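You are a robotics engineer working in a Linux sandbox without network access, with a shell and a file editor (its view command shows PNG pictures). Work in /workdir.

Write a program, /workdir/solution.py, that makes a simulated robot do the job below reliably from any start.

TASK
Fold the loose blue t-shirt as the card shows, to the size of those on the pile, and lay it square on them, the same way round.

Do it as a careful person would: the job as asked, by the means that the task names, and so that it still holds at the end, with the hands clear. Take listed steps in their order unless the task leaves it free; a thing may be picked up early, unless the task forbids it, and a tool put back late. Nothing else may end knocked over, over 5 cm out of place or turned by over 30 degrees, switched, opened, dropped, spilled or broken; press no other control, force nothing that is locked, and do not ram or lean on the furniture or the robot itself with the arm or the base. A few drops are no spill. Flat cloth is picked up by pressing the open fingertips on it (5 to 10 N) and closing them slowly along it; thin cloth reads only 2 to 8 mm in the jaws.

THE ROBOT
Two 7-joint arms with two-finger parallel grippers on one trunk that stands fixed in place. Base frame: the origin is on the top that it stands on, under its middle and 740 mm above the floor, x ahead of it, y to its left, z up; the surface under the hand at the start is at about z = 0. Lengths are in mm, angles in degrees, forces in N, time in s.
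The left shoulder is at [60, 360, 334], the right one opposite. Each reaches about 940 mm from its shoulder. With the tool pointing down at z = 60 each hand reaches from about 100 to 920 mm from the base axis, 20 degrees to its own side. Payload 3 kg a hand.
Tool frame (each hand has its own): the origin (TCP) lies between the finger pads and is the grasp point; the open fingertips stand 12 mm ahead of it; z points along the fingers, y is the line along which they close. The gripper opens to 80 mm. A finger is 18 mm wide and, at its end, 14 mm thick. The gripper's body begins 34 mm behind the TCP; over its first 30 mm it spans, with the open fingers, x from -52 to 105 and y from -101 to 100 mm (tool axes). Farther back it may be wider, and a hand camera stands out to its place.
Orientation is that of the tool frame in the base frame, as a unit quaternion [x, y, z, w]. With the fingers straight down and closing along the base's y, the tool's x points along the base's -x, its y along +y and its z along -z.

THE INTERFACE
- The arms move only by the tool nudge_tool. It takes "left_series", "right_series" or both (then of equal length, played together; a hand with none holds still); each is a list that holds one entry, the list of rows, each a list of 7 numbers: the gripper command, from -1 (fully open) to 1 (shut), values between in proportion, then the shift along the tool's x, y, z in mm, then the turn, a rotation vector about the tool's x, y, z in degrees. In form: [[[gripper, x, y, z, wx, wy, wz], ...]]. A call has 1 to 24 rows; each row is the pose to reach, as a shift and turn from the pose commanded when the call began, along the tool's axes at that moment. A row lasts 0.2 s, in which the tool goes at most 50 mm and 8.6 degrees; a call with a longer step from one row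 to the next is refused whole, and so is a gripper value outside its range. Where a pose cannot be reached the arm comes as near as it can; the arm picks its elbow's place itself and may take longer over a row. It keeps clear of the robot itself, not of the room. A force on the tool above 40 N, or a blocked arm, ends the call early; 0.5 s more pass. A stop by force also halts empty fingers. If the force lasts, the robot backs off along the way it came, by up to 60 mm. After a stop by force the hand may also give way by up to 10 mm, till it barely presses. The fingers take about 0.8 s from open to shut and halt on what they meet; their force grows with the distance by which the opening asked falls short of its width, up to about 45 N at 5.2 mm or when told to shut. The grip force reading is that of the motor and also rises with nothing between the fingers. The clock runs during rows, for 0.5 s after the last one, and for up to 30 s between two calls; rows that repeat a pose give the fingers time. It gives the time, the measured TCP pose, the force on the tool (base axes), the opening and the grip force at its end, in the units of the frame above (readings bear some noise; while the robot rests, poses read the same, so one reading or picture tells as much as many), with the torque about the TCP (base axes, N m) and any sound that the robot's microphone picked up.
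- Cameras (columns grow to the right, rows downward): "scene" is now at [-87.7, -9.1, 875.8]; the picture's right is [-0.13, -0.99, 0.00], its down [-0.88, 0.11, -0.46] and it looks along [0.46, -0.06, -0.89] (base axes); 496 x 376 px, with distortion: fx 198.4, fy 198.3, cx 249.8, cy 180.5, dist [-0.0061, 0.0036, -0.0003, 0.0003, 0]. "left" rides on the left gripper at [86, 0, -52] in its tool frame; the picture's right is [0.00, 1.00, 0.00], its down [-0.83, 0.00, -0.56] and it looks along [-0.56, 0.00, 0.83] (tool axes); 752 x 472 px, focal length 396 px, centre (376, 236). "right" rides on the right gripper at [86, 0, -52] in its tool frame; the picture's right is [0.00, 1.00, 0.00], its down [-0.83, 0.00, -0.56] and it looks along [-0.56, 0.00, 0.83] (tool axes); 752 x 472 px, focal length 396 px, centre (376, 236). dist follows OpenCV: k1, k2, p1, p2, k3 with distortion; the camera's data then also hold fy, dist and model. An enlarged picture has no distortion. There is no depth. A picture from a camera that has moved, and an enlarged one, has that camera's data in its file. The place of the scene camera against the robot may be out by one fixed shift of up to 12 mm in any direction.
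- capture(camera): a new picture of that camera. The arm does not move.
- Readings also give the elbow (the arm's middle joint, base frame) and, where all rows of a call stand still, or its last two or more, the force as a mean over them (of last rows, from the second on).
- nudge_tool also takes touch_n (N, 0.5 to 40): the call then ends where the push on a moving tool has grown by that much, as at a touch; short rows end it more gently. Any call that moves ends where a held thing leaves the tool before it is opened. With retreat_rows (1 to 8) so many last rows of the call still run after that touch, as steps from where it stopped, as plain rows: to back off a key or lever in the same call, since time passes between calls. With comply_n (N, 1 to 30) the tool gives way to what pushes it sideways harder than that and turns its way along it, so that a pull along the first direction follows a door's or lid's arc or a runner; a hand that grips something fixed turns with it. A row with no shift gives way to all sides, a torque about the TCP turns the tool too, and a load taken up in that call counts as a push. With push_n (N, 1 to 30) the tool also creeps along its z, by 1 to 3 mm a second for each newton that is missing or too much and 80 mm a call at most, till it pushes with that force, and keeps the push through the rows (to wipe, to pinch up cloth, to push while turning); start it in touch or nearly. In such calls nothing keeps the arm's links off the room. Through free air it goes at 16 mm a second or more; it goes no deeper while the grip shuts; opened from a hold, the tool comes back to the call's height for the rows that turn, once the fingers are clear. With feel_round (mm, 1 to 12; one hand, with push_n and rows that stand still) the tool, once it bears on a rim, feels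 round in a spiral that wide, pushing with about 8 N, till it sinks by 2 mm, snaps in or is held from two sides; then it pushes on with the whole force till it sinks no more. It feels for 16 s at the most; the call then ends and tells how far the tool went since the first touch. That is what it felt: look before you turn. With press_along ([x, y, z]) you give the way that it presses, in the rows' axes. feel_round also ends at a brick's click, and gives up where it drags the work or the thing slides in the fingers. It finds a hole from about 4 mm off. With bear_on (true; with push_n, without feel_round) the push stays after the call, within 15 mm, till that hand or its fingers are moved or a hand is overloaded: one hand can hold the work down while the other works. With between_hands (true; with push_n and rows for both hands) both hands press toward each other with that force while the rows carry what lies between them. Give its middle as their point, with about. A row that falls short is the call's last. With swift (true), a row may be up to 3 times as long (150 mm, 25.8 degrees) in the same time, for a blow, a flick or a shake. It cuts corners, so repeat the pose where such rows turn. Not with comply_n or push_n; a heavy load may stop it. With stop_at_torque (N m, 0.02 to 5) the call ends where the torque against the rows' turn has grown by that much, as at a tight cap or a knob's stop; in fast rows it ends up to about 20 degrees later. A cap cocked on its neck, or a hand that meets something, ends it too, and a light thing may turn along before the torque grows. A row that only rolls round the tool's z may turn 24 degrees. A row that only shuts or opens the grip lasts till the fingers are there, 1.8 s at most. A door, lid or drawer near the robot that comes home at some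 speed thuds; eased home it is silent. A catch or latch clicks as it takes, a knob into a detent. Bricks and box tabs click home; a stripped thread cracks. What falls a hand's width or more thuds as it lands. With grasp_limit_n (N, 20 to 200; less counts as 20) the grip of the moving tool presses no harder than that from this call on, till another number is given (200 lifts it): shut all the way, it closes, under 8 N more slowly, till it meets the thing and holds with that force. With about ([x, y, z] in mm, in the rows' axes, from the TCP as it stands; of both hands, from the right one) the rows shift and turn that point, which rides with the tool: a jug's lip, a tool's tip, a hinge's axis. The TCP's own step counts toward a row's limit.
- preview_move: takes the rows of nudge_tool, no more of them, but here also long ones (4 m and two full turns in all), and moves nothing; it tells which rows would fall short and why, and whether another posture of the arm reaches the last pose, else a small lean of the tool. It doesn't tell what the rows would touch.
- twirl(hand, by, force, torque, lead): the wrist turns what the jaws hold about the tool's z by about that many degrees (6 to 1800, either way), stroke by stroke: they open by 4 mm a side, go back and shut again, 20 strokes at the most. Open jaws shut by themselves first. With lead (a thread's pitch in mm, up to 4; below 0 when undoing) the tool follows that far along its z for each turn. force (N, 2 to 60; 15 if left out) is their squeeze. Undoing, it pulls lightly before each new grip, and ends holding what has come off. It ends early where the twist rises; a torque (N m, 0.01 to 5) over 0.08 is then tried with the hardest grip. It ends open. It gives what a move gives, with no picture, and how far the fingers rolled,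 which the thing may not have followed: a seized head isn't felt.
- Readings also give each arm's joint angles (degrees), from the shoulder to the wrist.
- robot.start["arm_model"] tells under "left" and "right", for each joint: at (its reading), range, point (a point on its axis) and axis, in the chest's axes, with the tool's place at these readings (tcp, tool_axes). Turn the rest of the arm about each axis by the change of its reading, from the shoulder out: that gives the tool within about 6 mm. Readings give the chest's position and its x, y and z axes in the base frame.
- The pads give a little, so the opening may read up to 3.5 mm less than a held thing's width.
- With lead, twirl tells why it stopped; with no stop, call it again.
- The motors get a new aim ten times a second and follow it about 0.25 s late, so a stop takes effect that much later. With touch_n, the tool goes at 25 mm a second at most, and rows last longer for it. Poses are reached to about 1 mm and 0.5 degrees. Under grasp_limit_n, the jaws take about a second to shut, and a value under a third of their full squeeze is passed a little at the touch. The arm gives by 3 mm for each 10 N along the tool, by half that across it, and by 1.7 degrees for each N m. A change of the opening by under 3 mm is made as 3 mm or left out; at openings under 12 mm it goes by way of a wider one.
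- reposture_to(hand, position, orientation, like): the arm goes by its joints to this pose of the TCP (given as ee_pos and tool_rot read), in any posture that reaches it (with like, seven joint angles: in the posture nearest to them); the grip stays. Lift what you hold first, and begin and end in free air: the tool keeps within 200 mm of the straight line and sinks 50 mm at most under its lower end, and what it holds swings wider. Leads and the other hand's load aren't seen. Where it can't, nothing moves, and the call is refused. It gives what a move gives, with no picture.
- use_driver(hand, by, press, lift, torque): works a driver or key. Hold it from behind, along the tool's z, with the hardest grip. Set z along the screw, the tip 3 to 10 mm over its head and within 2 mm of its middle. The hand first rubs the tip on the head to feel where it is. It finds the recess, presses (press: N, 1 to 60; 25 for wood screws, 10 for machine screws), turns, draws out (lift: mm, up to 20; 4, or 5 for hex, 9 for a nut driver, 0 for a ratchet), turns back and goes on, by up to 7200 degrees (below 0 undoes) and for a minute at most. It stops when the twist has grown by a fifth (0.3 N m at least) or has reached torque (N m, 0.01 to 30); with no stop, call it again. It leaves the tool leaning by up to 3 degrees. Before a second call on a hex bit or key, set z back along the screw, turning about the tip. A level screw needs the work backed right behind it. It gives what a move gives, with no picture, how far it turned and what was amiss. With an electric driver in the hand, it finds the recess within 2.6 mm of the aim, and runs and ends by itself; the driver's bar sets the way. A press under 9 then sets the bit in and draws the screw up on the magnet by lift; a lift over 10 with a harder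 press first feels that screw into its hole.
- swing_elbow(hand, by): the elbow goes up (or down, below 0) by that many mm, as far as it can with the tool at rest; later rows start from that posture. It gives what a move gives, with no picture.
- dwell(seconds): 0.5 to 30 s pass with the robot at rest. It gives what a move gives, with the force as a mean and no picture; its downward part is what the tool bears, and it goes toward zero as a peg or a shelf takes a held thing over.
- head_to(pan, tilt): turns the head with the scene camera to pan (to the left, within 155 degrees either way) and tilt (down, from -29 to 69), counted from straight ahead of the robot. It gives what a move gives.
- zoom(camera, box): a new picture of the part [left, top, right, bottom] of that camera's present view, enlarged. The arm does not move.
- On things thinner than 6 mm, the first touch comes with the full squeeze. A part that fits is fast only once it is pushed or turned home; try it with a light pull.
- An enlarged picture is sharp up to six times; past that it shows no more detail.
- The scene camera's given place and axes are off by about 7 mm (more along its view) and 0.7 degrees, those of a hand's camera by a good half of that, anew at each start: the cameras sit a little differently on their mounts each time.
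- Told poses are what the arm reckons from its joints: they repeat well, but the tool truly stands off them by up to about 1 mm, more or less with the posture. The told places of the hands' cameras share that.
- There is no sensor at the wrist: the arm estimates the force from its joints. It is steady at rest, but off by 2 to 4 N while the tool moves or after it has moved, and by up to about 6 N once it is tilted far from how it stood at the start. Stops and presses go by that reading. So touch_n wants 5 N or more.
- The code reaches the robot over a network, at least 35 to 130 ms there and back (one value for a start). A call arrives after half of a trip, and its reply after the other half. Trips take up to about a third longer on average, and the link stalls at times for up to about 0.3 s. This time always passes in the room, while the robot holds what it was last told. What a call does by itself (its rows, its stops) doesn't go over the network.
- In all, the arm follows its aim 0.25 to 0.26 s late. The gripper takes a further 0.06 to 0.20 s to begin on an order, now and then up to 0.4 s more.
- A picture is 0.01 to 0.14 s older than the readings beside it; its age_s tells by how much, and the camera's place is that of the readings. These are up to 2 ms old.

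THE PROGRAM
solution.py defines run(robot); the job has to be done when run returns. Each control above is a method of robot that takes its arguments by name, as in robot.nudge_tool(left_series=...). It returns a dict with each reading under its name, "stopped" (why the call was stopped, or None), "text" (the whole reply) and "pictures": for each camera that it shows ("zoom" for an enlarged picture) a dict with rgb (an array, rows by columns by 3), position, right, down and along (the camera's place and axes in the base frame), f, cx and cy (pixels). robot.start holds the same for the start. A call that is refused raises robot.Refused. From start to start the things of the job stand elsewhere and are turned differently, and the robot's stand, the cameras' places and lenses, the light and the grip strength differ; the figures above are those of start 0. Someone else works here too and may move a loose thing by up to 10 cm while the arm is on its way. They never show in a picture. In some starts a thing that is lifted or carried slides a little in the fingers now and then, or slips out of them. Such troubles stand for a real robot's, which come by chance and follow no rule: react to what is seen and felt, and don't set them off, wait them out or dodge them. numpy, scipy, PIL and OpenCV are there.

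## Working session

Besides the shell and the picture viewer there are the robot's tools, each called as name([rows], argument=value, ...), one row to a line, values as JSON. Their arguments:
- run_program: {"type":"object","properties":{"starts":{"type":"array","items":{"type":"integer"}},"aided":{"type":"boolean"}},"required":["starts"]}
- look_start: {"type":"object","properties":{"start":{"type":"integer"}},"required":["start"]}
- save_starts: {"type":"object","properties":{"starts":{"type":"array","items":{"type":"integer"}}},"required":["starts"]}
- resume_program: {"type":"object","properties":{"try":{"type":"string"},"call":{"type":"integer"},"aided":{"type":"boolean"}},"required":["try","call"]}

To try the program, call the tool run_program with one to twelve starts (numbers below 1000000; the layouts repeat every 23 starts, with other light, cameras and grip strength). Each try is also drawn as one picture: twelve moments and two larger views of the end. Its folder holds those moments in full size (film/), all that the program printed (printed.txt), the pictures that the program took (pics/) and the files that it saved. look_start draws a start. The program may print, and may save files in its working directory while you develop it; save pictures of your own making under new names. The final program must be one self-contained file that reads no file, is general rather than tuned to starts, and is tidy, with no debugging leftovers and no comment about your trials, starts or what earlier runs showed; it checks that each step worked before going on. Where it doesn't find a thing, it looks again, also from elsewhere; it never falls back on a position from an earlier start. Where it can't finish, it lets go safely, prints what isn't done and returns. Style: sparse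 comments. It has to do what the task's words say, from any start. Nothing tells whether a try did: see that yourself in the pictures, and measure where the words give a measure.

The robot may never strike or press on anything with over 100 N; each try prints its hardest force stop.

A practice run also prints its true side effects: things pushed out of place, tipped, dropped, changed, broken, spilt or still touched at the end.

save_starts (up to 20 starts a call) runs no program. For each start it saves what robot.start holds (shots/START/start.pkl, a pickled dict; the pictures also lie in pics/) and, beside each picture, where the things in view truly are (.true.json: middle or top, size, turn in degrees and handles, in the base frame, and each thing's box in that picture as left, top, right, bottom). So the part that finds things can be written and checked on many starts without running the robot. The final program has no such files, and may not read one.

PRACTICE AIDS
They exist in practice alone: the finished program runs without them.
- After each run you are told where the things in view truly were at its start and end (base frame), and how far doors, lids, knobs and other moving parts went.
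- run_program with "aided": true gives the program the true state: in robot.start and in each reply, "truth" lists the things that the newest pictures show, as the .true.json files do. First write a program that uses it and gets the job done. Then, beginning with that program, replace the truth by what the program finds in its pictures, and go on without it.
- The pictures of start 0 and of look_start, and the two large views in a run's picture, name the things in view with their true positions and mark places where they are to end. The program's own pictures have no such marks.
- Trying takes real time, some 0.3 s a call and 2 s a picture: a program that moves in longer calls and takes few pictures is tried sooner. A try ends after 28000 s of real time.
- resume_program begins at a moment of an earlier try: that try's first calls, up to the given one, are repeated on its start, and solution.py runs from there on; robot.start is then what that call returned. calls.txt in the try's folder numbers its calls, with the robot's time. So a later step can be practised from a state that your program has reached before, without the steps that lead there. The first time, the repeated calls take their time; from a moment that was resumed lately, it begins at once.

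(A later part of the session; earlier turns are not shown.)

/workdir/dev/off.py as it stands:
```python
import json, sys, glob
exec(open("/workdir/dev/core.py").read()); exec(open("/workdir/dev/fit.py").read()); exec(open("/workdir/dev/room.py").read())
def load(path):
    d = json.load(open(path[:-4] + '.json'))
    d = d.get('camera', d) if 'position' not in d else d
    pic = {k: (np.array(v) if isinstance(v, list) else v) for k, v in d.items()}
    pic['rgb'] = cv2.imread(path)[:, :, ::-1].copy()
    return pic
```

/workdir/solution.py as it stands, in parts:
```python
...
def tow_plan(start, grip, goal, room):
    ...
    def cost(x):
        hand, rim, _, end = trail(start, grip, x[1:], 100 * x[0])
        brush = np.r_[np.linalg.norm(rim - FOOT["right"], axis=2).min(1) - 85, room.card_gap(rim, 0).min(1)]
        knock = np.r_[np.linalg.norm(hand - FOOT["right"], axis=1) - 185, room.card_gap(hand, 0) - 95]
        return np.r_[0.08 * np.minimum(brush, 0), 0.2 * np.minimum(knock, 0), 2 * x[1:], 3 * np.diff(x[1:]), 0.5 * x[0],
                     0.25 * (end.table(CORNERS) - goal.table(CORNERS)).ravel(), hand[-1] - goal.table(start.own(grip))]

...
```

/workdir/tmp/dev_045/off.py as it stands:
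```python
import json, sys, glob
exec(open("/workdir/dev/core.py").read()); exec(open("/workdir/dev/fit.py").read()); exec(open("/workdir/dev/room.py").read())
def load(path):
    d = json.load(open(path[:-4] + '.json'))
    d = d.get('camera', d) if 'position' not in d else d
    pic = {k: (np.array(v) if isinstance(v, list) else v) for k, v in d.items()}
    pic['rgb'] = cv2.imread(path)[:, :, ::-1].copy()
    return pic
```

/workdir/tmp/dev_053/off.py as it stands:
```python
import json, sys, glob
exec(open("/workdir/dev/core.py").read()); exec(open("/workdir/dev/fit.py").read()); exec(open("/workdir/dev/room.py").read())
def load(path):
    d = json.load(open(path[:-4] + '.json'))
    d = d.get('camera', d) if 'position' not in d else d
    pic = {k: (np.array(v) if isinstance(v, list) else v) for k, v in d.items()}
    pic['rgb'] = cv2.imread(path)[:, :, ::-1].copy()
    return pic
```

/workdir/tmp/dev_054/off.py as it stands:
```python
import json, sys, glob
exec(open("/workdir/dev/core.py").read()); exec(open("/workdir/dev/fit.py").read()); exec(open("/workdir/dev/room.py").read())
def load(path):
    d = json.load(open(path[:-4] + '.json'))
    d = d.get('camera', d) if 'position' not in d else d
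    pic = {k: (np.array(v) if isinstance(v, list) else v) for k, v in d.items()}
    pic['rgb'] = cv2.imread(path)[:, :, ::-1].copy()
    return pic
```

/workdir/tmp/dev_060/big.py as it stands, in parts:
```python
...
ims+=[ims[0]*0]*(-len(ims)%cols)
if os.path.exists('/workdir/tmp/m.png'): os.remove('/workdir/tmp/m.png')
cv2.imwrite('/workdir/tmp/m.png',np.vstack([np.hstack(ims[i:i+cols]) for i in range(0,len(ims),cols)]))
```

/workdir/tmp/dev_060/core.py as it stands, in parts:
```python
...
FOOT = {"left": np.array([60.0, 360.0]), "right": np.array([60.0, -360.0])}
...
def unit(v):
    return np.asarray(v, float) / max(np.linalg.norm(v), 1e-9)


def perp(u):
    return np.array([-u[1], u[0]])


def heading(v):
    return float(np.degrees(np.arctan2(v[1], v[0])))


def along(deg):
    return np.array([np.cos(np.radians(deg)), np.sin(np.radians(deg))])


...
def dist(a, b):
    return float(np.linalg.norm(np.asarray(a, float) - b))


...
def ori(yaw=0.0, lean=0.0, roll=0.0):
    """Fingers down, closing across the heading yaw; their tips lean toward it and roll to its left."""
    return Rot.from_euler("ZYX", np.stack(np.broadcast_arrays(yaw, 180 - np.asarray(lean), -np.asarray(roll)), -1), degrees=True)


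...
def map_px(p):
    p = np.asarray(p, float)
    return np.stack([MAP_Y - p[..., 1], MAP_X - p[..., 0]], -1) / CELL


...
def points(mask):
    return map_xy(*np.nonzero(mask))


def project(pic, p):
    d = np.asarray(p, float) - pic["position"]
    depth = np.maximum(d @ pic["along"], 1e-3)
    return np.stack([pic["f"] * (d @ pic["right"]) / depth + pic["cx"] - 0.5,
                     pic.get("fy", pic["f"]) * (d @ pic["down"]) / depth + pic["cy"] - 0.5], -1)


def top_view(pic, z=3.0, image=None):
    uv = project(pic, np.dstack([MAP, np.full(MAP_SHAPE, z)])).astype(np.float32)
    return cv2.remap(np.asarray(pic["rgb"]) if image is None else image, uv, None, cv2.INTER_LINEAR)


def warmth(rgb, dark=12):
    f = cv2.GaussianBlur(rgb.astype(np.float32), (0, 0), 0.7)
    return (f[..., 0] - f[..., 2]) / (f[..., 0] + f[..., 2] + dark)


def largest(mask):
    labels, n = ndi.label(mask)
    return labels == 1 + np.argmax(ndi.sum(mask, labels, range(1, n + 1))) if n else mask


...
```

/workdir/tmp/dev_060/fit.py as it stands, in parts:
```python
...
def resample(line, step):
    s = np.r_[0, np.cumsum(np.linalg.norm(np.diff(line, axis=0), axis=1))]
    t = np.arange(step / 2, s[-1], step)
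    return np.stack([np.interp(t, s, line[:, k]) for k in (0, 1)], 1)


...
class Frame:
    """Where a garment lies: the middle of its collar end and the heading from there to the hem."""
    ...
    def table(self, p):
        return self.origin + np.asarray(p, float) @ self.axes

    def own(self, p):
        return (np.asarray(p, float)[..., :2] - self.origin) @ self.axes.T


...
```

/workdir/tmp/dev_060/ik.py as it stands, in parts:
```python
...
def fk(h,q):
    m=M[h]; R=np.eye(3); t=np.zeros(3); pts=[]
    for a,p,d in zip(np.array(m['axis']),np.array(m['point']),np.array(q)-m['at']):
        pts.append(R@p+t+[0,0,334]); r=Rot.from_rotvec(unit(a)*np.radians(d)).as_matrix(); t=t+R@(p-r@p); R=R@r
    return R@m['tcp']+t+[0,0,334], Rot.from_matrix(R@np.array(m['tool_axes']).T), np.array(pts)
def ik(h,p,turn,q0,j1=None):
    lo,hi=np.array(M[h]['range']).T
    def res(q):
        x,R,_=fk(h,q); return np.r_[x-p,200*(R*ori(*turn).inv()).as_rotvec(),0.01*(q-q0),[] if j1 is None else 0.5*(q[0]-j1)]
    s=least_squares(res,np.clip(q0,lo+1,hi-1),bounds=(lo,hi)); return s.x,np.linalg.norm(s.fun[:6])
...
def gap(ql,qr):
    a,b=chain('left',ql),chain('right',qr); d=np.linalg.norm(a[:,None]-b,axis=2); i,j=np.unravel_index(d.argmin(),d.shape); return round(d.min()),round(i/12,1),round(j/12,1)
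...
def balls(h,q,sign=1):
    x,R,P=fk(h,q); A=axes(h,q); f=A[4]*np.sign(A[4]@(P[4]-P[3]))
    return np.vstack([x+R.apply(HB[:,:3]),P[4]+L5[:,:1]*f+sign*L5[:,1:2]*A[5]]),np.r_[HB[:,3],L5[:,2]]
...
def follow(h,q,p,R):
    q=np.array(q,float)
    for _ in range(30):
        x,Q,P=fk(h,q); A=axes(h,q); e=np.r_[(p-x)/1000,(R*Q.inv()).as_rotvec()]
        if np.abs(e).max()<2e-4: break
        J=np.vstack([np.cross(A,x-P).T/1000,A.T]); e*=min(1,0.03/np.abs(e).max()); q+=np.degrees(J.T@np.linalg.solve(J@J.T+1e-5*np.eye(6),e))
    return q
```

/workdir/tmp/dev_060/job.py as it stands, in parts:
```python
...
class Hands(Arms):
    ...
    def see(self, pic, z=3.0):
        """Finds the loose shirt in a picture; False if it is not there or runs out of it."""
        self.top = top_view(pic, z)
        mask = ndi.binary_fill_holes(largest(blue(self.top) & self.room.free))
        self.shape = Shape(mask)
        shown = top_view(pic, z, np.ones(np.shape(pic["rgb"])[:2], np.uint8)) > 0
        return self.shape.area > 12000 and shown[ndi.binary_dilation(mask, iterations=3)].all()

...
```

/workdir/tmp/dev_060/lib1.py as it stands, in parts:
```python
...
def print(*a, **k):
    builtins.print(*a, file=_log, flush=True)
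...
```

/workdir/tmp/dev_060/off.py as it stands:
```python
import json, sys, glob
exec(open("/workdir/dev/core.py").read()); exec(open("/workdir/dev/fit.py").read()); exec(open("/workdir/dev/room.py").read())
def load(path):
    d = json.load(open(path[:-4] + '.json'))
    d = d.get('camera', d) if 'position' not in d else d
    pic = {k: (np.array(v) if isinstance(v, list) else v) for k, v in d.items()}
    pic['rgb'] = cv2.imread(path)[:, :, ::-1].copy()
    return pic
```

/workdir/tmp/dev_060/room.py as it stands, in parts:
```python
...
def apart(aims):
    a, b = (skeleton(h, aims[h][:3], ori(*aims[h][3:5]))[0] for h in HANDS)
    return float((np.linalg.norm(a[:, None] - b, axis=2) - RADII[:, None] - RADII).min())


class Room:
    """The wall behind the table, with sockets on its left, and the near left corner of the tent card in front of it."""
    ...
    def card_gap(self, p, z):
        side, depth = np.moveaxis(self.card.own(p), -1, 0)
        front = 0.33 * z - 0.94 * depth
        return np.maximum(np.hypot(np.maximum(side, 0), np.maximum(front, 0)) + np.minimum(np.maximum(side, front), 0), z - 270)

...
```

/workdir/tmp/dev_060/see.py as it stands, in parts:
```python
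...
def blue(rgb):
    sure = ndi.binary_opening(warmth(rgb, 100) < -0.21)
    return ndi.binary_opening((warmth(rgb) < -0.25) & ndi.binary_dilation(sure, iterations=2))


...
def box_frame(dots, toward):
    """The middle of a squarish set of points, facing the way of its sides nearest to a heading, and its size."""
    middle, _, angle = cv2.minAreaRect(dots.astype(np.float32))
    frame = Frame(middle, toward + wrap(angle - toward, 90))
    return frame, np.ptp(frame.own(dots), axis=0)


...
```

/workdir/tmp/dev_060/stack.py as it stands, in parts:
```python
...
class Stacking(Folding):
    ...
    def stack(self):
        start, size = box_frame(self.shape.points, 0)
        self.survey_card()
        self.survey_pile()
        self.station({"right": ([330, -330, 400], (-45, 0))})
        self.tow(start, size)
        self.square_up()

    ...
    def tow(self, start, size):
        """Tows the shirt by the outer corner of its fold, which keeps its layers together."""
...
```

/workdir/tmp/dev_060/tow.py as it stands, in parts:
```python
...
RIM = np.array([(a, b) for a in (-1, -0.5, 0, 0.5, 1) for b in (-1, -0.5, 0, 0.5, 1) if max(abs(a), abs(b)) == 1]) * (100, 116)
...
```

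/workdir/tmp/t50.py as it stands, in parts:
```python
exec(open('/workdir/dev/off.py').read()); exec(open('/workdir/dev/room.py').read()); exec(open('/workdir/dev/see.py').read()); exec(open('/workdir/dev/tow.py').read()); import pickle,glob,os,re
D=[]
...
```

```bash
cd /workdir; cat > tmp/t51.py <<'E'
exec(open('/workdir/dev/off.py').read()); import pickle
D=[d for d in pickle.load(open('tmp/landings.pkl','rb'))]
def sim(d,H,SK,Hend=None,mode=0):
    p=d['p']; hand=p['hand']; S=Frame(*p['start']); P=Frame(*p['pile'][:2])
    path=resample(hand,4.0); left=np.arange(len(path))[::-1]*4.0
    base=heading(hand[0]-S.origin) if mode==0 else heading(np.array([-100,-116])@S.axes) if mode==1 else (heading(hand[0]-S.origin)-heading(np.array([-100,-116])@S.axes))*.5+heading(np.array([-100,-116])@S.axes)
    a0=a=base-SK
    for s,l in zip(np.diff(path,axis=0),left):
        h=H if Hend is None or l>200 else Hend
        a+=np.degrees(perp(along(a))@s/h)
    return S.heading+a-a0-P.heading
y=np.array([np.mean(d['e']) for d in D])
for mode in (0,1,2):
  for two in (0,1):
    r=least_squares(lambda x:np.array([sim(d,x[0],x[1],x[2] if two else None,mode) for d in D])-y,[115,5,115],x_scale=[10,1,10])
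    print(mode,two,r.x.round(1),r.fun.std().round(2),r.fun.round(0).astype(int))
X=np.array([[1,*[np.interp(-s,-d['left'],d['p']['pull'])-d['p']['pull'][-1] for s in (60,120,200,300,450)],d['gap'].min().clip(max=0),d['p']['pile'][1],*Frame(*d['p']['start']).own(d['p']['hand'][0]),*d['p']['size'],d['left'][0],d['p']['pile'][0][0],d['p']['start'][1]] for d in D])
names='1 p60 p120 p200 p300 p450 gap pileh gv gu W L len px sh'.split()
import itertools
for k in (1,2,3):
    res=[]
    for c in itertools.combinations(range(1,len(names)),k):
        A=X[:,(0,)+c]; Hm=A@np.linalg.pinv(A); res.append((np.sqrt((((y-Hm@y)/(1-np.diag(Hm)))**2).mean()),[names[i] for i in c],np.linalg.lstsq(A,y,rcond=None)[0].round(3)))
    for r in sorted(res,key=lambda r:r[0])[:4]: print(r)
E
python tmp/t51.py
```

```text
0 0 [168.7   0.5 115. ] 3.25 [ 5 -5 -2 -3  1  5 -1  0  2 -4  3  0 -2 -2  4 -6  6  2  0 -1 -2]
0 1 [ 72.5   3.  159.3] 2.72 [ 2 -2  1 -4 -1  7  0  0  0 -3  0 -1 -3  0  3 -4  4  1  3 -3  0]
1 0 [167.2   0.8 115. ] 3.51 [ 7 -1 -5  6  3  4 -1  1  4 -5  0  2 -3 -6 -1 -6  1  1 -1 -1 -1]
1 1 [ 48.4   4.4 156.6] 2.82 [ 3  2 -1  3  2  6  0  2  2 -4 -3  0 -4 -4 -2 -3 -2  1  2 -3  2]
2 0 [167.7   0.7 115. ] 3.03 [ 6 -3 -3  2  2  4 -1  0  3 -4  1  1 -3 -4  2 -6  4  2  0 -1 -1]
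2 1 [ 60.8   3.7 157.6] 2.33 [ 2  0  0  0  1  7  0  1  1 -4 -1  0 -3 -2  0 -3  1  1  2 -3  1]
(np.float64(2.978506059523267), ['p60'], array([-1.717,  0.48 ]))
(np.float64(2.984470576078127), ['p120'], array([-3.168,  0.306]))
(np.float64(3.4990606465768153), ['p200'], array([-6.219,  0.268]))
(np.float64(4.41023475508741), ['px'], array([-6.001,  0.054]))
(np.float64(2.765611225389137), ['p120', 'gv'], array([-18.259,   0.302,  -0.178]))
(np.float64(2.7665560414401345), ['p60', 'gv'], array([-16.938,   0.475,  -0.18 ]))
(np.float64(2.7948532840494846), ['p120', 'len'], array([13.649,  0.291, -0.021]))
(np.float64(2.8462494277831443), ['p120', 'px'], array([-4.856,  0.251,  0.019]))
(np.float64(2.1850520494147667), ['p120', 'gv', 'len'], array([-0.742,  0.282, -0.224, -0.027]))
(np.float64(2.3214967343767983), ['p200', 'gv', 'len'], array([ 3.594,  0.254, -0.227, -0.036]))
(np.float64(2.34407052091903), ['p60', 'gv', 'len'], array([-1.153,  0.441, -0.221, -0.024]))
(np.float64(2.498757807376142), ['p450', 'pileh', 'px'], array([-1.064, -0.188, -0.459,  0.059]))
```

```bash
cd /workdir; cat > tmp/t52.py <<'E'
exec(open('/workdir/dev/off.py').read()); exec(open('/workdir/dev/tow.py').read()); import pickle
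D=[d for d in pickle.load(open('tmp/landings.pkl','rb'))]
def sim(d,H,SK,k,R,w=.5,Hend=None):
    p=d['p']; hand=p['hand']; S=Frame(*p['start']); P=Frame(*p['pile'][:2])
    path=resample(hand,10.0); left=np.arange(len(path))[::-1]*10.0
    base=w*heading(hand[0]-S.origin)+(1-w)*heading(np.array([-100,-116])@S.axes)
    a0=a=base-SK; g=np.array([-86,-99])
    for q,s,l in zip(path,np.diff(path,axis=0),left):
        F=Frame(q,S.heading+a-a0); pen=max(R-np.linalg.norm(F.table(RIM-g)-FOOT['right'],axis=1).min(),0)
        a+=np.degrees(perp(along(a))@s/(H if Hend is None or l>200 else Hend))-k*pen*10/1000
    return S.heading+a-a0-P.heading
y=np.array([np.mean(d['e']) for d in D])
for R in (60,85,100,120,150):
    r=least_squares(lambda x:np.array([sim(d,x[0],x[1],x[2],R,x[3]) for d in D])-y,[150,0,1,.5],x_scale=[10,1,1,1],diff_step=1e-3)
    print(R,r.x.round(2),r.fun.std().round(2),r.fun.round(0).astype(int))
    r=least_squares(lambda x:np.array([sim(d,x[0],x[1],x[2],R,x[3],x[4]) for d in D])-y,[150,1,1,.5,150],x_scale=[10,1,1,1,10],diff_step=1e-3)
    print(R,r.x.round(2),r.fun.std().round(2),r.fun.round(0).astype(int))
print([d['f'][-2:] for d in D])
# where the middle lands, for a given heading error
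M=np.array([d['c'].mean(0) for d in D]); A=np.c_[np.ones(len(y)),y]; co=np.linalg.lstsq(A,M,rcond=None)[0]; print(co.round(2),(M-A@co).std(0))
E
python tmp/t52.py; grep -h "^pile" runs/060_start*/log.txt
```

```text
60 [169.31   0.48  -4.05   0.54] 2.86 [ 5 -4  0  2  1  5 -1  0  2 -4  1  2 -3 -4  2 -6  4  1 -1 -1 -1]
60 [ 67.     3.61   0.23   0.54 157.09] 2.34 [ 2 -1  0  0  0  8  0  1  0 -3 -1  1 -4 -2  1 -3  1  0  2 -2  1]
85 [161.66   1.8    0.91   0.62] 2.87 [ 5 -4 -4  1  2  6  0  0  1 -3  1  1 -3 -4  2 -5  3  1  0 -1  0]
85 [6.7050e+01 3.6400e+00 1.1000e-01 5.4000e-01 1.5697e+02] 2.34 [ 2 -1  0  0  0  8  0  1  0 -3 -1  1 -4 -2  1 -3  1  0  2 -2  1]
100 [158.85   2.56   0.82   0.61] 2.8 [ 5 -4 -5  0  2  6  0  0  1 -2  0  2 -2 -4  2 -4  3  2  0 -2  0]
100 [ 69.01   3.75   0.21   0.55 156.42] 2.33 [ 2 -1 -1  0  0  7  0  1  0 -3 -1  1 -3 -2  1 -3  1  0  2 -2  1]
120 [162.45   2.47   0.43   0.63] 2.79 [ 5 -4 -4  0  2  6  0  0  1 -2  1  2 -3 -4  2 -4  3  2  0 -2  0]
120 [6.870e+01 3.590e+00 3.000e-02 5.400e-01 1.571e+02] 2.34 [ 2 -1  0  0  0  7  0  1  0 -3 -1  1 -4 -2  1 -3  1  0  2 -2  1]
150 [165.36   2.52   0.24   0.62] 2.8 [ 5 -4 -4  0  2  6 -1  0  1 -2  1  2 -3 -4  2 -4  3  2  0 -2  0]
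150 [7.0120e+01 3.6200e+00 3.0000e-02 5.4000e-01 1.5734e+02] 2.34 [ 2 -1  0  0  0  7  0  1  0 -3 -1  1 -4 -2  1 -3  1  0  2 -2  1]
['46', '52', '53', '57', '58', '60', '61', '62', '64', '68', '69', '71', '72', '75', '78', '79', '80', '81', '83', '87', '88']
[[-0.35  6.32]
 [ 1.3  -1.27]] [5.07797855 4.33633035]
pile [18.7, -594.0] -0.85 63.0 []
pile [191.5, -601.8] -26.36 62.0 [([195.0, -602.0, 52.0], -25.0)]
pile [145.1, -584.2] -13.54 62.0 [([145.0, -583.0, 52.0], -13.0)]
pile [187.0, -567.2] -7.81 62.0 [([186.0, -565.0, 52.0], -7.0)]
pile [34.0, -619.9] -6.43 64.0 []
pile [267.8, -542.6] 14.04 62.0 [([262.0, -539.0, 52.0], 15.0)]
pile [121.6, -581.5] -13.88 62.0 [([121.0, -580.0, 52.0], -13.0)]
pile [52.9, -653.1] -20.01 61.0 [([52.0, -650.0, 52.0], -19.0)]
pile [189.4, -587.7] 12.39 61.0 [([185.0, -584.0, 52.0], 13.0)]
pile [62.8, -586.8] 3.19 64.0 [([63.0, -584.0, 52.0], 4.0)]
pile [159.2, -710.9] 18.54 62.0 [([155.0, -707.0, 52.0], 19.0)]
```

```bash
cd /workdir; cat > tmp/t53.py <<'E'
exec(open('/workdir/dev/off.py').read()); exec(open('/workdir/dev/see.py').read()); import pickle,glob
ims=[]
for f in sys.argv[2:]:
    k=sorted(glob.glob(f+f'/k*_{sys.argv[1]}.pkl'))
    if not k: continue
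    d=pickle.load(open(k[-1],'rb')); pic=d['pic']; top=top_view(pic); room=Room(d['wall'],Frame(*d['card']))
    F,size=box_frame(points(ndi.binary_fill_holes(largest(blue(top)&room.free))),0)
    g=np.arange(160,-160,-1.0); xy=F.table(np.stack(np.meshgrid(g,g),-1))
    im=cv2.remap(np.asarray(pic['rgb']),project(pic,np.dstack([xy,np.full(xy.shape[:2],8)])).astype(np.float32),None,cv2.INTER_CUBIC)[:,:,::-1].astype(np.float32)
    b=warmth(im[:,:,::-1])<-0.3; m=np.median(im[...,0][b]); im=np.where(b[...,None],im*(im[...,0]/m)[...,None]**1.2*170/m,im*0.8).clip(0,255).astype(np.uint8)
    cv2.rectangle(im,(160-107,160-122),(160+107,160+122),(0,255,0),1); cv2.putText(im,f.split('start')[-1],(2,14),0,.5,(0,255,255),1); ims.append(im)
ims+=[ims[0]*0]*(-len(ims)%4); cv2.imwrite('tmp/m.png',np.vstack([np.hstack(ims[i:i+4]) for i in range(0,len(ims),4)]))
E
python tmp/t53.py pack runs/060_start*; grep -h -E "  tug|span.*\[" runs/060_start{69,71,75,88}/log.txt | cut -c1-200; grep -h edges runs/060_start*/log.txt | sed -n '2~2p' | cut -c1-200
```

```text
  span 166.45 [82.9, -83.5] [27.7, 27.4] 485.01 [[615.2, 50.2], [605.9, -116.0]] [615.2, 624.8]
  tug (-1, -1) [-105.9, -683.0] [-53.4, 0.0] 20.33 [6.5, -22.4] 22.7
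  tug (-1, 1) [129.9, -705.0] [-143.4, 0.0] 15.89 [17.5, 11.7] 17.69
  tug (1, 1) [156.5, -536.6] [-53.4, -36.0] 16.66 [-5.6, 21.7] 10.83
  tug (-1, -1) [-108.0, -683.2] [-55.3, 0.0] 20.82 [8.5, -26.8] 24.03
  tug (-1, 1) [120.5, -710.1] [-145.3, 0.0] 17.16 [27.8, 17.1] 13.07
  tug (1, 1) [151.3, -541.5] [-55.3, -36.0] 17.43 [-6.7, 32.6] 4.29
  span 156.26 [81.8, -82.2] [25.5, 26.5] 486.06 [[650.2, 64.2], [648.0, -99.8]] [667.4, 668.6]
  tug (-1, -1) [42.0, -636.8] [-66.2, -24.0] 22.67 [-8.9, 14.6] 18.79
  tug (-1, 1) [259.9, -717.5] [23.8, 0.0] 38.1 [-8.1, -20.2] 4.28
  tug (1, 1) [318.9, -522.6] [-66.2, -12.0] 15.01 [10.8, -13.2] 9.37
  tug (-1, -1) [41.1, -638.6] [-66.5, -18.0] 14.56 [-8.4, 14.6] 17.4
  tug (-1, 1) [249.1, -723.0] [23.5, 0.0] 37.96 [-11.1, -15.6] 7.86
  tug (1, 1) [321.9, -535.6] [-66.5, -12.0] 19.07 [10.1, -14.0] 5.63
  span 155.27 [80.3, -83.7] [35.3, 31.6] 489.73 [[637.7, 72.0], [645.4, -91.8]] [678.0, 674.0]
  tug (-1, -1) [65.2, -645.4] [-49.2, -24.0] 21.77 [-10.6, 5.4] 11.5
  tug (-1, 1) [293.7, -644.2] [-139.2, 0.0] 21.58 [0.5, -17.7] 3.72
  tug (1, 1) [289.1, -462.4] [-49.2, -30.0] 22.18 [8.5, -5.8] 12.64
  span 154.9 [83.8, -80.2] [24.4, 26.8] 486.09 [[646.8, 68.8], [648.3, -95.2]] [672.0, 668.0]
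  tug (-1, -1) [87.0, -844.1] [-29.6, 0.0] 68.9 [8.1, -8.2] 12.39
  tug (-1, 1) [297.0, -770.2] [-119.6, 0.0] 64.33 [6.1, 8.4] 9.83
  tug (1, 1) [246.2, -589.7] [-29.6, -12.0] 17.12 [-8.0, 8.0] 6.21
  edges [98.5, 105.8] [100.7, 101.2, 94.5, 94.3, 96.2, 98.0] [81.8, 83.0, 85.5, 89.8, 98.0, 106.2] 484.88
  edges [105.9, 102.9] [81.2, 84.1, 87.3, 93.0, 101.0, 101.1] [95.3, 94.4, 97.2, 101.2, 107.0, 103.4] 483.58
  edges [101.0, 99.1] [86.7, 87.1, 85.8, 90.7, 95.8, 98.9] [93.4, 95.1, 96.4, 101.4, 104.4, 103.3] 490.76
  edges [95.9, 102.2] [92.8, 95.8, 96.6, 100.3, 100.3, 97.8] [89.6, 90.5, 89.5, 88.0, 94.4, 96.8] 488.4
  edges [101.1, 99.8] [90.4, 89.4, 89.0, 93.2, 99.2, 98.2] [92.2, 95.0, 95.6, 99.2, 103.0, 96.4] 488.66
  edges [97.3, 98.4] [92.6, 92.7, 90.8, 93.1, 99.3, 101.6] [85.5, 87.3, 89.2, 97.0, 96.7, 98.5] 489.96
  edges [100.6, 103.1] [97.4, 94.8, 90.9, 92.3, 95.3, 97.6] [97.6, 92.4, 93.5, 99.2, 106.2, 108.9] 480.8
  edges [108.6, 101.5] [82.0, 83.4, 82.6, 89.1, 94.0, 96.6] [98.4, 98.9, 101.8, 103.0, 106.3, 103.6] 489.33
  edges [103.4, 98.9] [84.4, 85.4, 84.3, 88.4, 92.3, 98.1] [96.5, 97.4, 98.3, 101.9, 106.7, 102.3] 487.68
  edges [108.9, 103.1] [81.2, 83.0, 82.7, 88.2, 93.6, 94.9] [102.8, 103.1, 103.5, 108.0, 106.6, 105.1] 490.36
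  edges [108.3, 100.9] [77.5, 81.7, 81.9, 88.3, 96.7, 99.1] [98.6, 100.4, 102.1, 105.8, 103.4, 97.0] 485.43
```

View /workdir/tmp/m.png

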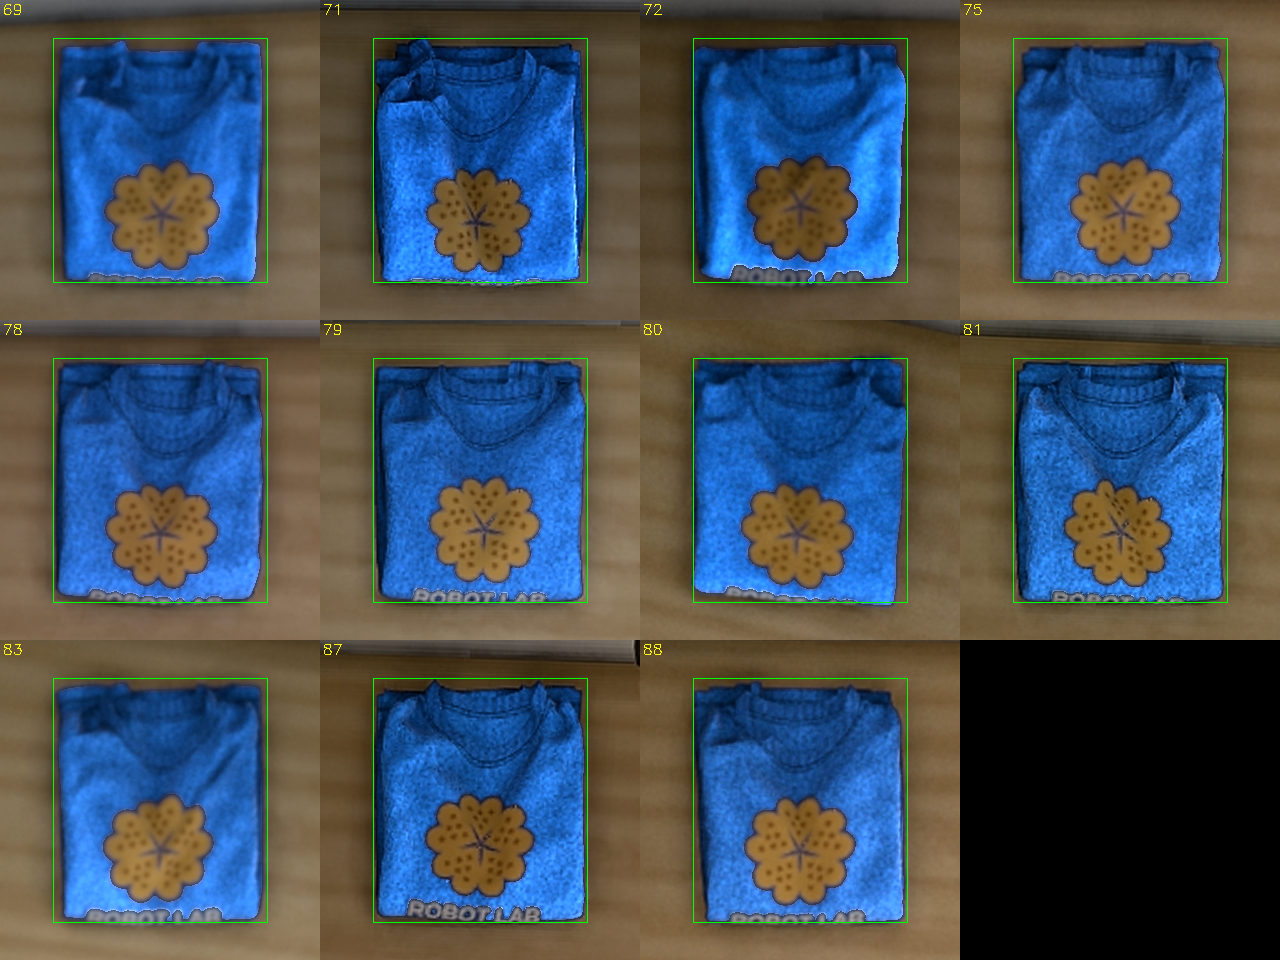

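```bash
cd /workdir; cat dev/ik.py; sed -n 1,30p tmp/t41.py; cat > tmp/t54.py <<'E'
exec(open('/workdir/dev/off.py').read()); exec(open('/workdir/dev/tow.py').read()); import pickle
D=[d for d in pickle.load(open('tmp/landings.pkl','rb'))]
def sim(d,H,SK,Hend,knots):
    p=d['p']; hand=p['hand']; S=Frame(*p['start']); P=Frame(*p['pile'][:2])
    path=resample(hand,4.0); left=np.arange(len(path))[::-1]*4.0
    a0=a=heading(unit(hand[0]-S.origin)+unit(np.array([-100,-116])@S.axes))-SK
    for s,l in zip(np.diff(path,axis=0),left): a+=np.degrees(perp(along(a))@s/np.interp(l,knots,(Hend,H)))
    return S.heading+a-a0-P.heading
y=np.array([np.mean(d['e']) for d in D])
for knots in ((50,150),(100,200),(150,250),(100,300),(200,300),(0,300),(250,350)):
    r=least_squares(lambda x:np.array([sim(d,*x,knots) for d in D])-y,[115,3,150],x_scale=[10,1,10],bounds=([85,-20,50],[300,20,400]))
    print(knots,r.x.round(1),r.fun.std().round(2),r.fun.round(0).astype(int))
E
python tmp/t54.py
```

```text
exec(open('/workdir/dev/off.py').read()); import pickle
M=pickle.load(open('/workdir/shots/0/start.pkl','rb'))['arm_model']
def fk(h,q):
    m=M[h]; R=np.eye(3); t=np.zeros(3); pts=[]
    for a,p,d in zip(np.array(m['axis']),np.array(m['point']),np.array(q)-m['at']):
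        pts.append(R@p+t+[0,0,334]); r=Rot.from_rotvec(unit(a)*np.radians(d)).as_matrix(); t=t+R@(p-r@p); R=R@r
    return R@m['tcp']+t+[0,0,334], Rot.from_matrix(R@np.array(m['tool_axes']).T), np.array(pts)
def ik(h,p,turn,q0,j1=None):
    lo,hi=np.array(M[h]['range']).T
    def res(q):
        x,R,_=fk(h,q); return np.r_[x-p,200*(R*ori(*turn).inv()).as_rotvec(),0.01*(q-q0),[] if j1 is None else 0.5*(q[0]-j1)]
    s=least_squares(res,np.clip(q0,lo+1,hi-1),bounds=(lo,hi)); return s.x,np.linalg.norm(s.fun[:6])
def chain(h,q):
    x,R,P=fk(h,q); z=R.apply([0,0,1]); K=[P[1],P[2],P[3],P[4],x-210*z,x-60*z]
    return np.vstack([np.linspace(a,b,12) for a,b in zip(K,K[1:])])
def gap(ql,qr):
    a,b=chain('left',ql),chain('right',qr); d=np.linalg.norm(a[:,None]-b,axis=2); i,j=np.unravel_index(d.argmin(),d.shape); return round(d.min()),round(i/12,1),round(j/12,1)
def ik3(h,p,turn,j3):
    inw=-SIDE[h]*heading(np.array(p[:2])-FOOT[h]); q0=np.array([inw,30,j3,120,0,40,inw+SIDE[h]*turn[0]]); lo,hi=np.array(M[h]['range']).T
    def res(q):
        x,R,_=fk(h,q); return np.r_[x-p,200*(R*ori(*turn).inv()).as_rotvec(),0.005*(q-q0),0.5*(q[2]-j3)]
    return least_squares(res,np.clip(q0,lo+1,hi-1),bounds=(lo,hi)).x
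def axes(h,q):
    m=M[h]; R=np.eye(3); out=[]
    for a,d in zip(np.array(m['axis']),np.array(q)-m['at']):
        out.append(R@unit(a)); R=R@Rot.from_rotvec(unit(a)*np.radians(d)).as_matrix()
    return np.array(out)
HB=np.array([(0,72,-62,32),(0,-72,-62,32),(0,26,-70,38),(0,-26,-70,38),(80,0,-60,28),(-30,0,-56,24),(0,0,-130,45),(0,0,-185,46),(0,0,-240,46)],float)
L5=np.array([(-330,0,60),(-270,0,60),(-210,10,55),(-150,55,38),(-100,75,33),(-50,82,36),(0,78,50),(0,30,50),(0,-5,48)],float)
NAMES=['endA','endB','midA','midB','cam','back','l7a','l7b','l6']+['fa1','fa2','fa3','thin1','thin2','thin3','head','w1','w2']
def balls(h,q,sign=1):
    x,R,P=fk(h,q); A=axes(h,q); f=A[4]*np.sign(A[4]@(P[4]-P[3]))
    return np.vstack([x+R.apply(HB[:,:3]),P[4]+L5[:,:1]*f+sign*L5[:,1:2]*A[5]]),np.r_[HB[:,3],L5[:,2]]
def gap2(ql,qr,sign=1):
    (a,r),(b,_)=balls('left',ql,sign),balls('right',qr,sign); d=np.linalg.norm(a[:,None]-b,axis=2)-r[:,None]-r
    i,j=np.unravel_index(d.argmin(),d.shape); return round(d.min()),NAMES[i],NAMES[j]
def follow(h,q,p,R):
    q=np.array(q,float)
    for _ in range(30):
        x,Q,P=fk(h,q); A=axes(h,q); e=np.r_[(p-x)/1000,(R*Q.inv()).as_rotvec()]
        if np.abs(e).max()<2e-4: break
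        J=np.vstack([np.cross(A,x-P).T/1000,A.T]); e*=min(1,0.03/np.abs(e).max()); q+=np.degrees(J.T@np.linalg.solve(J@J.T+1e-5*np.eye(6),e))
    return q
__name__='x'; exec(open('/workdir/tmp/t38.py').read())
def path(h,q,ways,show=True):
    a=ways[0]; q=follow(h,q,np.array(a[:3],float),ori(*a[3:])); out=[]
    for b in ways[1:]:
        for t in np.linspace(0,1,7)[1:]:
            w=np.array(a)*(1-t)+np.array(b)*t; q=follow(h,q,w[:3],ori(*w[3:]))
        P=fk(h,q)[2]; a=b; out.append(q.copy())
        if show: print('   ',b,q.round().astype(int),'elbow',P[3].round(),'wrist',P[4].round())
    return out
if len(sys.argv)>1:
  for x,y,L in ((170,88,450),(210,80,410)):
    path('left',[-79,58,98,161,-38,49,-74],[(300,120,190,-135,30,0),(x+60,y,104,-135,30,0),(x,y,41,-135,30,0),(x,y,19,-135,30,0),(x+.14*L,y,65,-115,24,-8),(x+.45*L,y,100,-85,14,-10),(x+.72*L,y,115,-55,14,-10),(x+L,y,32,-37,18,-8)]);print()
  x,y,L=210,-70,410
  path('right',[33,-17,0,161,40,50,-132],[(300,-120,190,135,30,0),(x+60,y,104,135,30,0),(x,y,41,135,30,0),(x,y,19,135,30,0),(x+.14*L,y,65,115,24,8),(x+.45*L,y,100,85,14,10),(x+.72*L,y,115,55,14,10),(x+L,y,32,37,18,8)]);print()
(50, 150) [ 98.7   4.  182.3] 2.33 [ 2 -1 -2  0  2  6  0  1  1 -3 -2  0 -3 -3  1 -3  2  1  2 -3  1]
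(100, 200) [ 85.    3.7 166. ] 2.3 [ 2  0 -1  0  1  6  0  1  1 -3 -2  0 -3 -2  1 -3  2  1  2 -3  1]
(150, 250) [ 85.    2.3 161.8] 2.4 [ 3  0 -1  1  1  6 -1  1  1 -4 -1  0 -3 -2  0 -4  2  1  2 -3  0]
(100, 300) [ 85.    2.3 163.8] 2.41 [ 3 -1 -1  1  1  6 -1  1  1 -4 -1  0 -3 -2  0 -4  3  1  2 -3  0]
(200, 300) [ 85.    1.4 160.9] 2.59 [ 4 -1 -1  2  1  6 -1  1  2 -4  0  1 -3 -2  0 -5  3  1  1 -2 -1]
(0, 300) [ 85.    2.9 180.6] 2.36 [ 3 -1 -1  1  1  6  0  1  1 -4 -1  0 -3 -2  1 -4  2  1  2 -3  0]
(250, 350) [ 85.    0.8 161.5] 2.78 [ 5 -2 -2  2  1  6 -1  0  3 -4  1  1 -3 -3  1 -5  4  1  1 -2 -1]
```

```bash
cd /workdir; cat > dev/tow.py <<'E'


# A shirt towed by a corner of its fold follows like a trailer, whose length goes by the way that is left.
HITCH_LEFT, HITCH, SKEW = (70, 170), (175, 92), 3.2
KNOTS, STEPS, GYRATION = 7, 28, 84.0
RIM = np.array([(a, b) for a in (-1, -0.5, 0, 0.5, 1) for b in (-1, -0.5, 0, 0.5, 1) if max(abs(a), abs(b)) == 1]) * (100, 116)
CORNERS = RIM[np.abs(RIM).min(1) >= 100]


def misplaced(frame, goal):
    return float(np.abs(goal.own(frame.table(CORNERS)) - CORNERS).max())


def trail(frame, grip, slips, length):
    """The ways of the fingers and of the shirt's rim, the headings of the pull, and where the shirt ends."""
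    share, step = (np.arange(STEPS) + 0.5) / STEPS, length / STEPS
    slips = np.interp(share, np.linspace(0, 1, len(slips)), slips)
    turn = np.r_[0, np.cumsum(np.degrees(np.sin(slips) * step / np.interp(length * (1 - share), HITCH_LEFT, HITCH)))]
    pull = heading(unit(grip - frame.origin) + unit(CORNERS[0] @ frame.axes)) - SKEW + turn
    hand = grip + np.vstack([(0, 0), np.cumsum(step * along((pull[1:] + pull[:-1]) / 2 + np.degrees(slips)).T, 0)])
    frames = [Frame(p, frame.heading + a) for p, a in zip(hand, turn)]
    held = frame.own(grip)
    return hand, np.array([f.table(RIM - held) for f in frames]), pull, Frame(frames[-1].table(-held), frames[-1].heading)


def tow_plan(start, grip, goal, room):
    """A smooth tow that keeps off the card and the arm's foot as well as it can."""
    def cost(x):
        hand, rim, _, end = trail(start, grip, x[1:], 100 * x[0])
        brush = np.r_[np.linalg.norm(rim - FOOT["right"], axis=2).min(1) - 85, room.card_gap(rim, 0).min(1)]
        knock = np.r_[np.linalg.norm(hand - FOOT["right"], axis=1) - 185, room.card_gap(hand, 0) - 95]
        return np.r_[0.07 * np.minimum(brush, 0), 0.2 * np.minimum(knock, 0), 2.5 * x[1:], 4 * np.diff(x[1:]), 0.5 * x[0],
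                     0.25 * (end.table(CORNERS) - goal.table(CORNERS)).ravel(), hand[-1] - goal.table(start.own(grip))]

    guess = np.r_[max(dist(start.origin, goal.origin), 10) / 100, np.zeros(KNOTS)]
    x = least_squares(cost, guess, bounds=(np.r_[0, [-0.8] * KNOTS], np.r_[15, [0.8] * KNOTS]), max_nfev=40, ftol=1e-4).x
    return trail(start, grip, x[1:], 100 * x[0])[::2]


def tugs(frame, grip):
    """Short pulls at a corner of a shirt that lies flat: the way of the fingers, and where the shirt then lies."""
    arm = grip - frame.origin
    for angle, length in itertools.product(range(-50, 51, 5), range(2, 50, 2)):
        slide = length * along(heading(arm) + angle)
        turn = perp(arm) @ slide / GYRATION ** 2
        way = slide + turn * perp(arm)
        # At the open end, a pull across only draws the layers apart.
        if arm @ frame.down < 0 or unit(way) @ frame.down > 0.85:
            yield way, Frame(frame.origin + slide, frame.heading + np.degrees(turn))
E
cat > tmp/t55.py <<'E'
exec(open('/workdir/dev/off.py').read()); exec(open('/workdir/dev/tow.py').read().replace("100 * x[0])[::2]","100 * x[0])")); import pickle,time
D=[d for d in pickle.load(open('tmp/landings.pkl','rb'))]; ims=[]
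for d in D:
    if d['f'][-2:] not in '53 57 60 64 69 71 75 79 80 81 88 68': continue
    p=d['p']; S=Frame(*p['start']); P=Frame(*p['pile'][:2]); room=Room(730,Frame(*p['card'])); t=time.time()
    hand,rim,pull,end=tow_plan(S,p['hand'][0],Frame(P.table((-6,3)),P.heading),room)
    g=np.r_[0,np.cumsum(np.linalg.norm(np.diff(hand,axis=0),axis=1))]; left=g[-1]-g; gap=np.linalg.norm(rim-FOOT['right'],axis=2).min(1)-85
    print(d['f'][-2:],round(time.time()-t,2),round(end.heading-P.heading,1),P.own(end.origin).round(),g[-1].round(),np.round([np.interp(-s,-left,pull)-pull[-1] for s in (60,120,200,300,450)]),'foot',gap.min().round(),left[gap.argmin()].round(),'card',room.card_gap(rim,0).min().round(),'hand',np.linalg.norm(hand-FOOT['right'],axis=1).min().round(),room.card_gap(hand,0).min().round())
    im=np.full((470,820,3),255,np.uint8); px=lambda q:np.round(map_px(q)).astype(np.int32)
    cv2.circle(im,tuple(px(FOOT['right']).tolist()),43,(0,0,0)); cv2.polylines(im,[px(room.card.table([(0,0),(0,200),(-414,200),(-414,0)]))],True,(0,0,0)); cv2.polylines(im,[px(P.table(CORNERS[[0,1,3,2]]))],True,(0,160,0),2)
    for r in rim[::3]: cv2.polylines(im,[cv2.convexHull(px(r))],True,(255,170,120))
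    cv2.polylines(im,[px(hand)],False,(0,0,255)); cv2.polylines(im,[px(p['hand'])],False,(255,0,255)); cv2.putText(im,d['f'][-2:],(310,90),0,.6,(0,0,0)); ims.append(im[70:,300:780])
cv2.imwrite('tmp/m.png',np.vstack([np.hstack(ims[i:i+4]) for i in range(0,len(ims),4)]))
E
python tmp/t55.py
cat > tmp/t56.py <<'E'
exec(open('/workdir/dev/ik.py').read())
goal=np.array([-76, 69, 96, 158, -53, 59, -63.])
for p,turn in (([392,70,620],(0,-27)),([310,200,330],(0,0)),([330,120,300],(0,0)),([330,120,300],(-60,15)),([330,120,260],(-90,20))):
    q=follow('left',[27,1,6,73,18,128,41],np.array(p,float),ori(*turn)); 
    B=[balls('left',q+(goal-q)*t) for t in np.linspace(0,1,21)]
    print(p,turn,q.round(),'max x',max((b[:,0]+r).max() for b,r in B).round(),'min y',min((b[:,1]-r).min() for b,r in B).round(),'min z',min(fk('left',q+(goal-q)*t)[0][2] for t in np.linspace(0,1,21)).round(), 'elbow x',max(fk('left',q+(goal-q)*t)[2][3,0] for t in np.linspace(0,1,21)).round())
E
python tmp/t56.py
```

```text
53 0.05 -1.1 [-8.  5.] 744.0 [ 3.  9. 18. 19.  4.] foot -64.0 239.0 card -47.0 hand 168.0 74.0
57 0.06 -0.1 [-6.  3.] 881.0 [ 9. 21. 42. 57. 50.] foot -60.0 346.0 card -22.0 hand 184.0 95.0
60 0.05 0.1 [-6.  3.] 793.0 [ 9. 19. 33. 38. 17.] foot -18.0 312.0 card -24.0 hand 210.0 110.0
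64 0.08 -0.7 [-7.  4.] 772.0 [-5. -9. -8. 13. 28.] foot -47.0 138.0 card -22.0 hand 205.0 114.0
68 0.05 0.1 [-6.  3.] 769.0 [ 6. 12. 24. 35. 38.] foot 95.0 357.0 card -4.0 hand 333.0 131.0
69 0.09 -0.6 [-7.  4.] 818.0 [-5. -9. -9. 13. 38.] foot -46.0 175.0 card -39.0 hand 202.0 104.0
71 0.05 0.1 [-6.  3.] 794.0 [13. 26. 48. 62. 61.] foot 44.0 0.0 card -24.0 hand 286.0 101.0
75 0.08 0.4 [-5.  2.] 779.0 [14. 30. 54. 60. 36.] foot -22.0 334.0 card -29.0 hand 201.0 111.0
79 0.04 0.0 [-6.  3.] 624.0 [ 4.  8. 16. 22. 15.] foot 51.0 45.0 card 17.0 hand 307.0 148.0
80 0.05 0.0 [-6.  3.] 877.0 [11. 23. 45. 64. 58.] foot -39.0 376.0 card -19.0 hand 184.0 103.0
81 0.05 0.1 [-6.  3.] 846.0 [ 7. 15. 30. 44. 51.] foot -6.0 363.0 card -7.0 hand 236.0 130.0
88 0.04 0.0 [-6.  3.] 817.0 [ 2.  4.  8. 12. 13.] foot 21.0 321.0 card -1.0 hand 264.0 132.0
[392, 70, 620] (0, -27) [ 27.   1.   6.  73.  18. 128.  41.] max x 693.0 min y -34.0 min z 100.0 elbow x 299.0
[310, 200, 330] (0, 0) [ 25. -48.   7. 160.   5.  68.  28.] max x 467.0 min y 60.0 min z 59.0 elbow x 261.0
[330, 120, 300] (0, 0) [ 28. -32.  13. 154.   8.  58.  35.] max x 467.0 min y 16.0 min z 56.0 elbow x 271.0
[330, 120, 300] (-60, 15) [ 37. -39.   3. 158.   9.  50. -20.] max x 467.0 min y 53.0 min z 48.0 elbow x 273.0
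[330, 120, 260] (-90, 20) [ 34. -30.   3. 139.  11.  72. -23.] max x 496.0 min y 37.0 min z 60.0 elbow x 277.0
```

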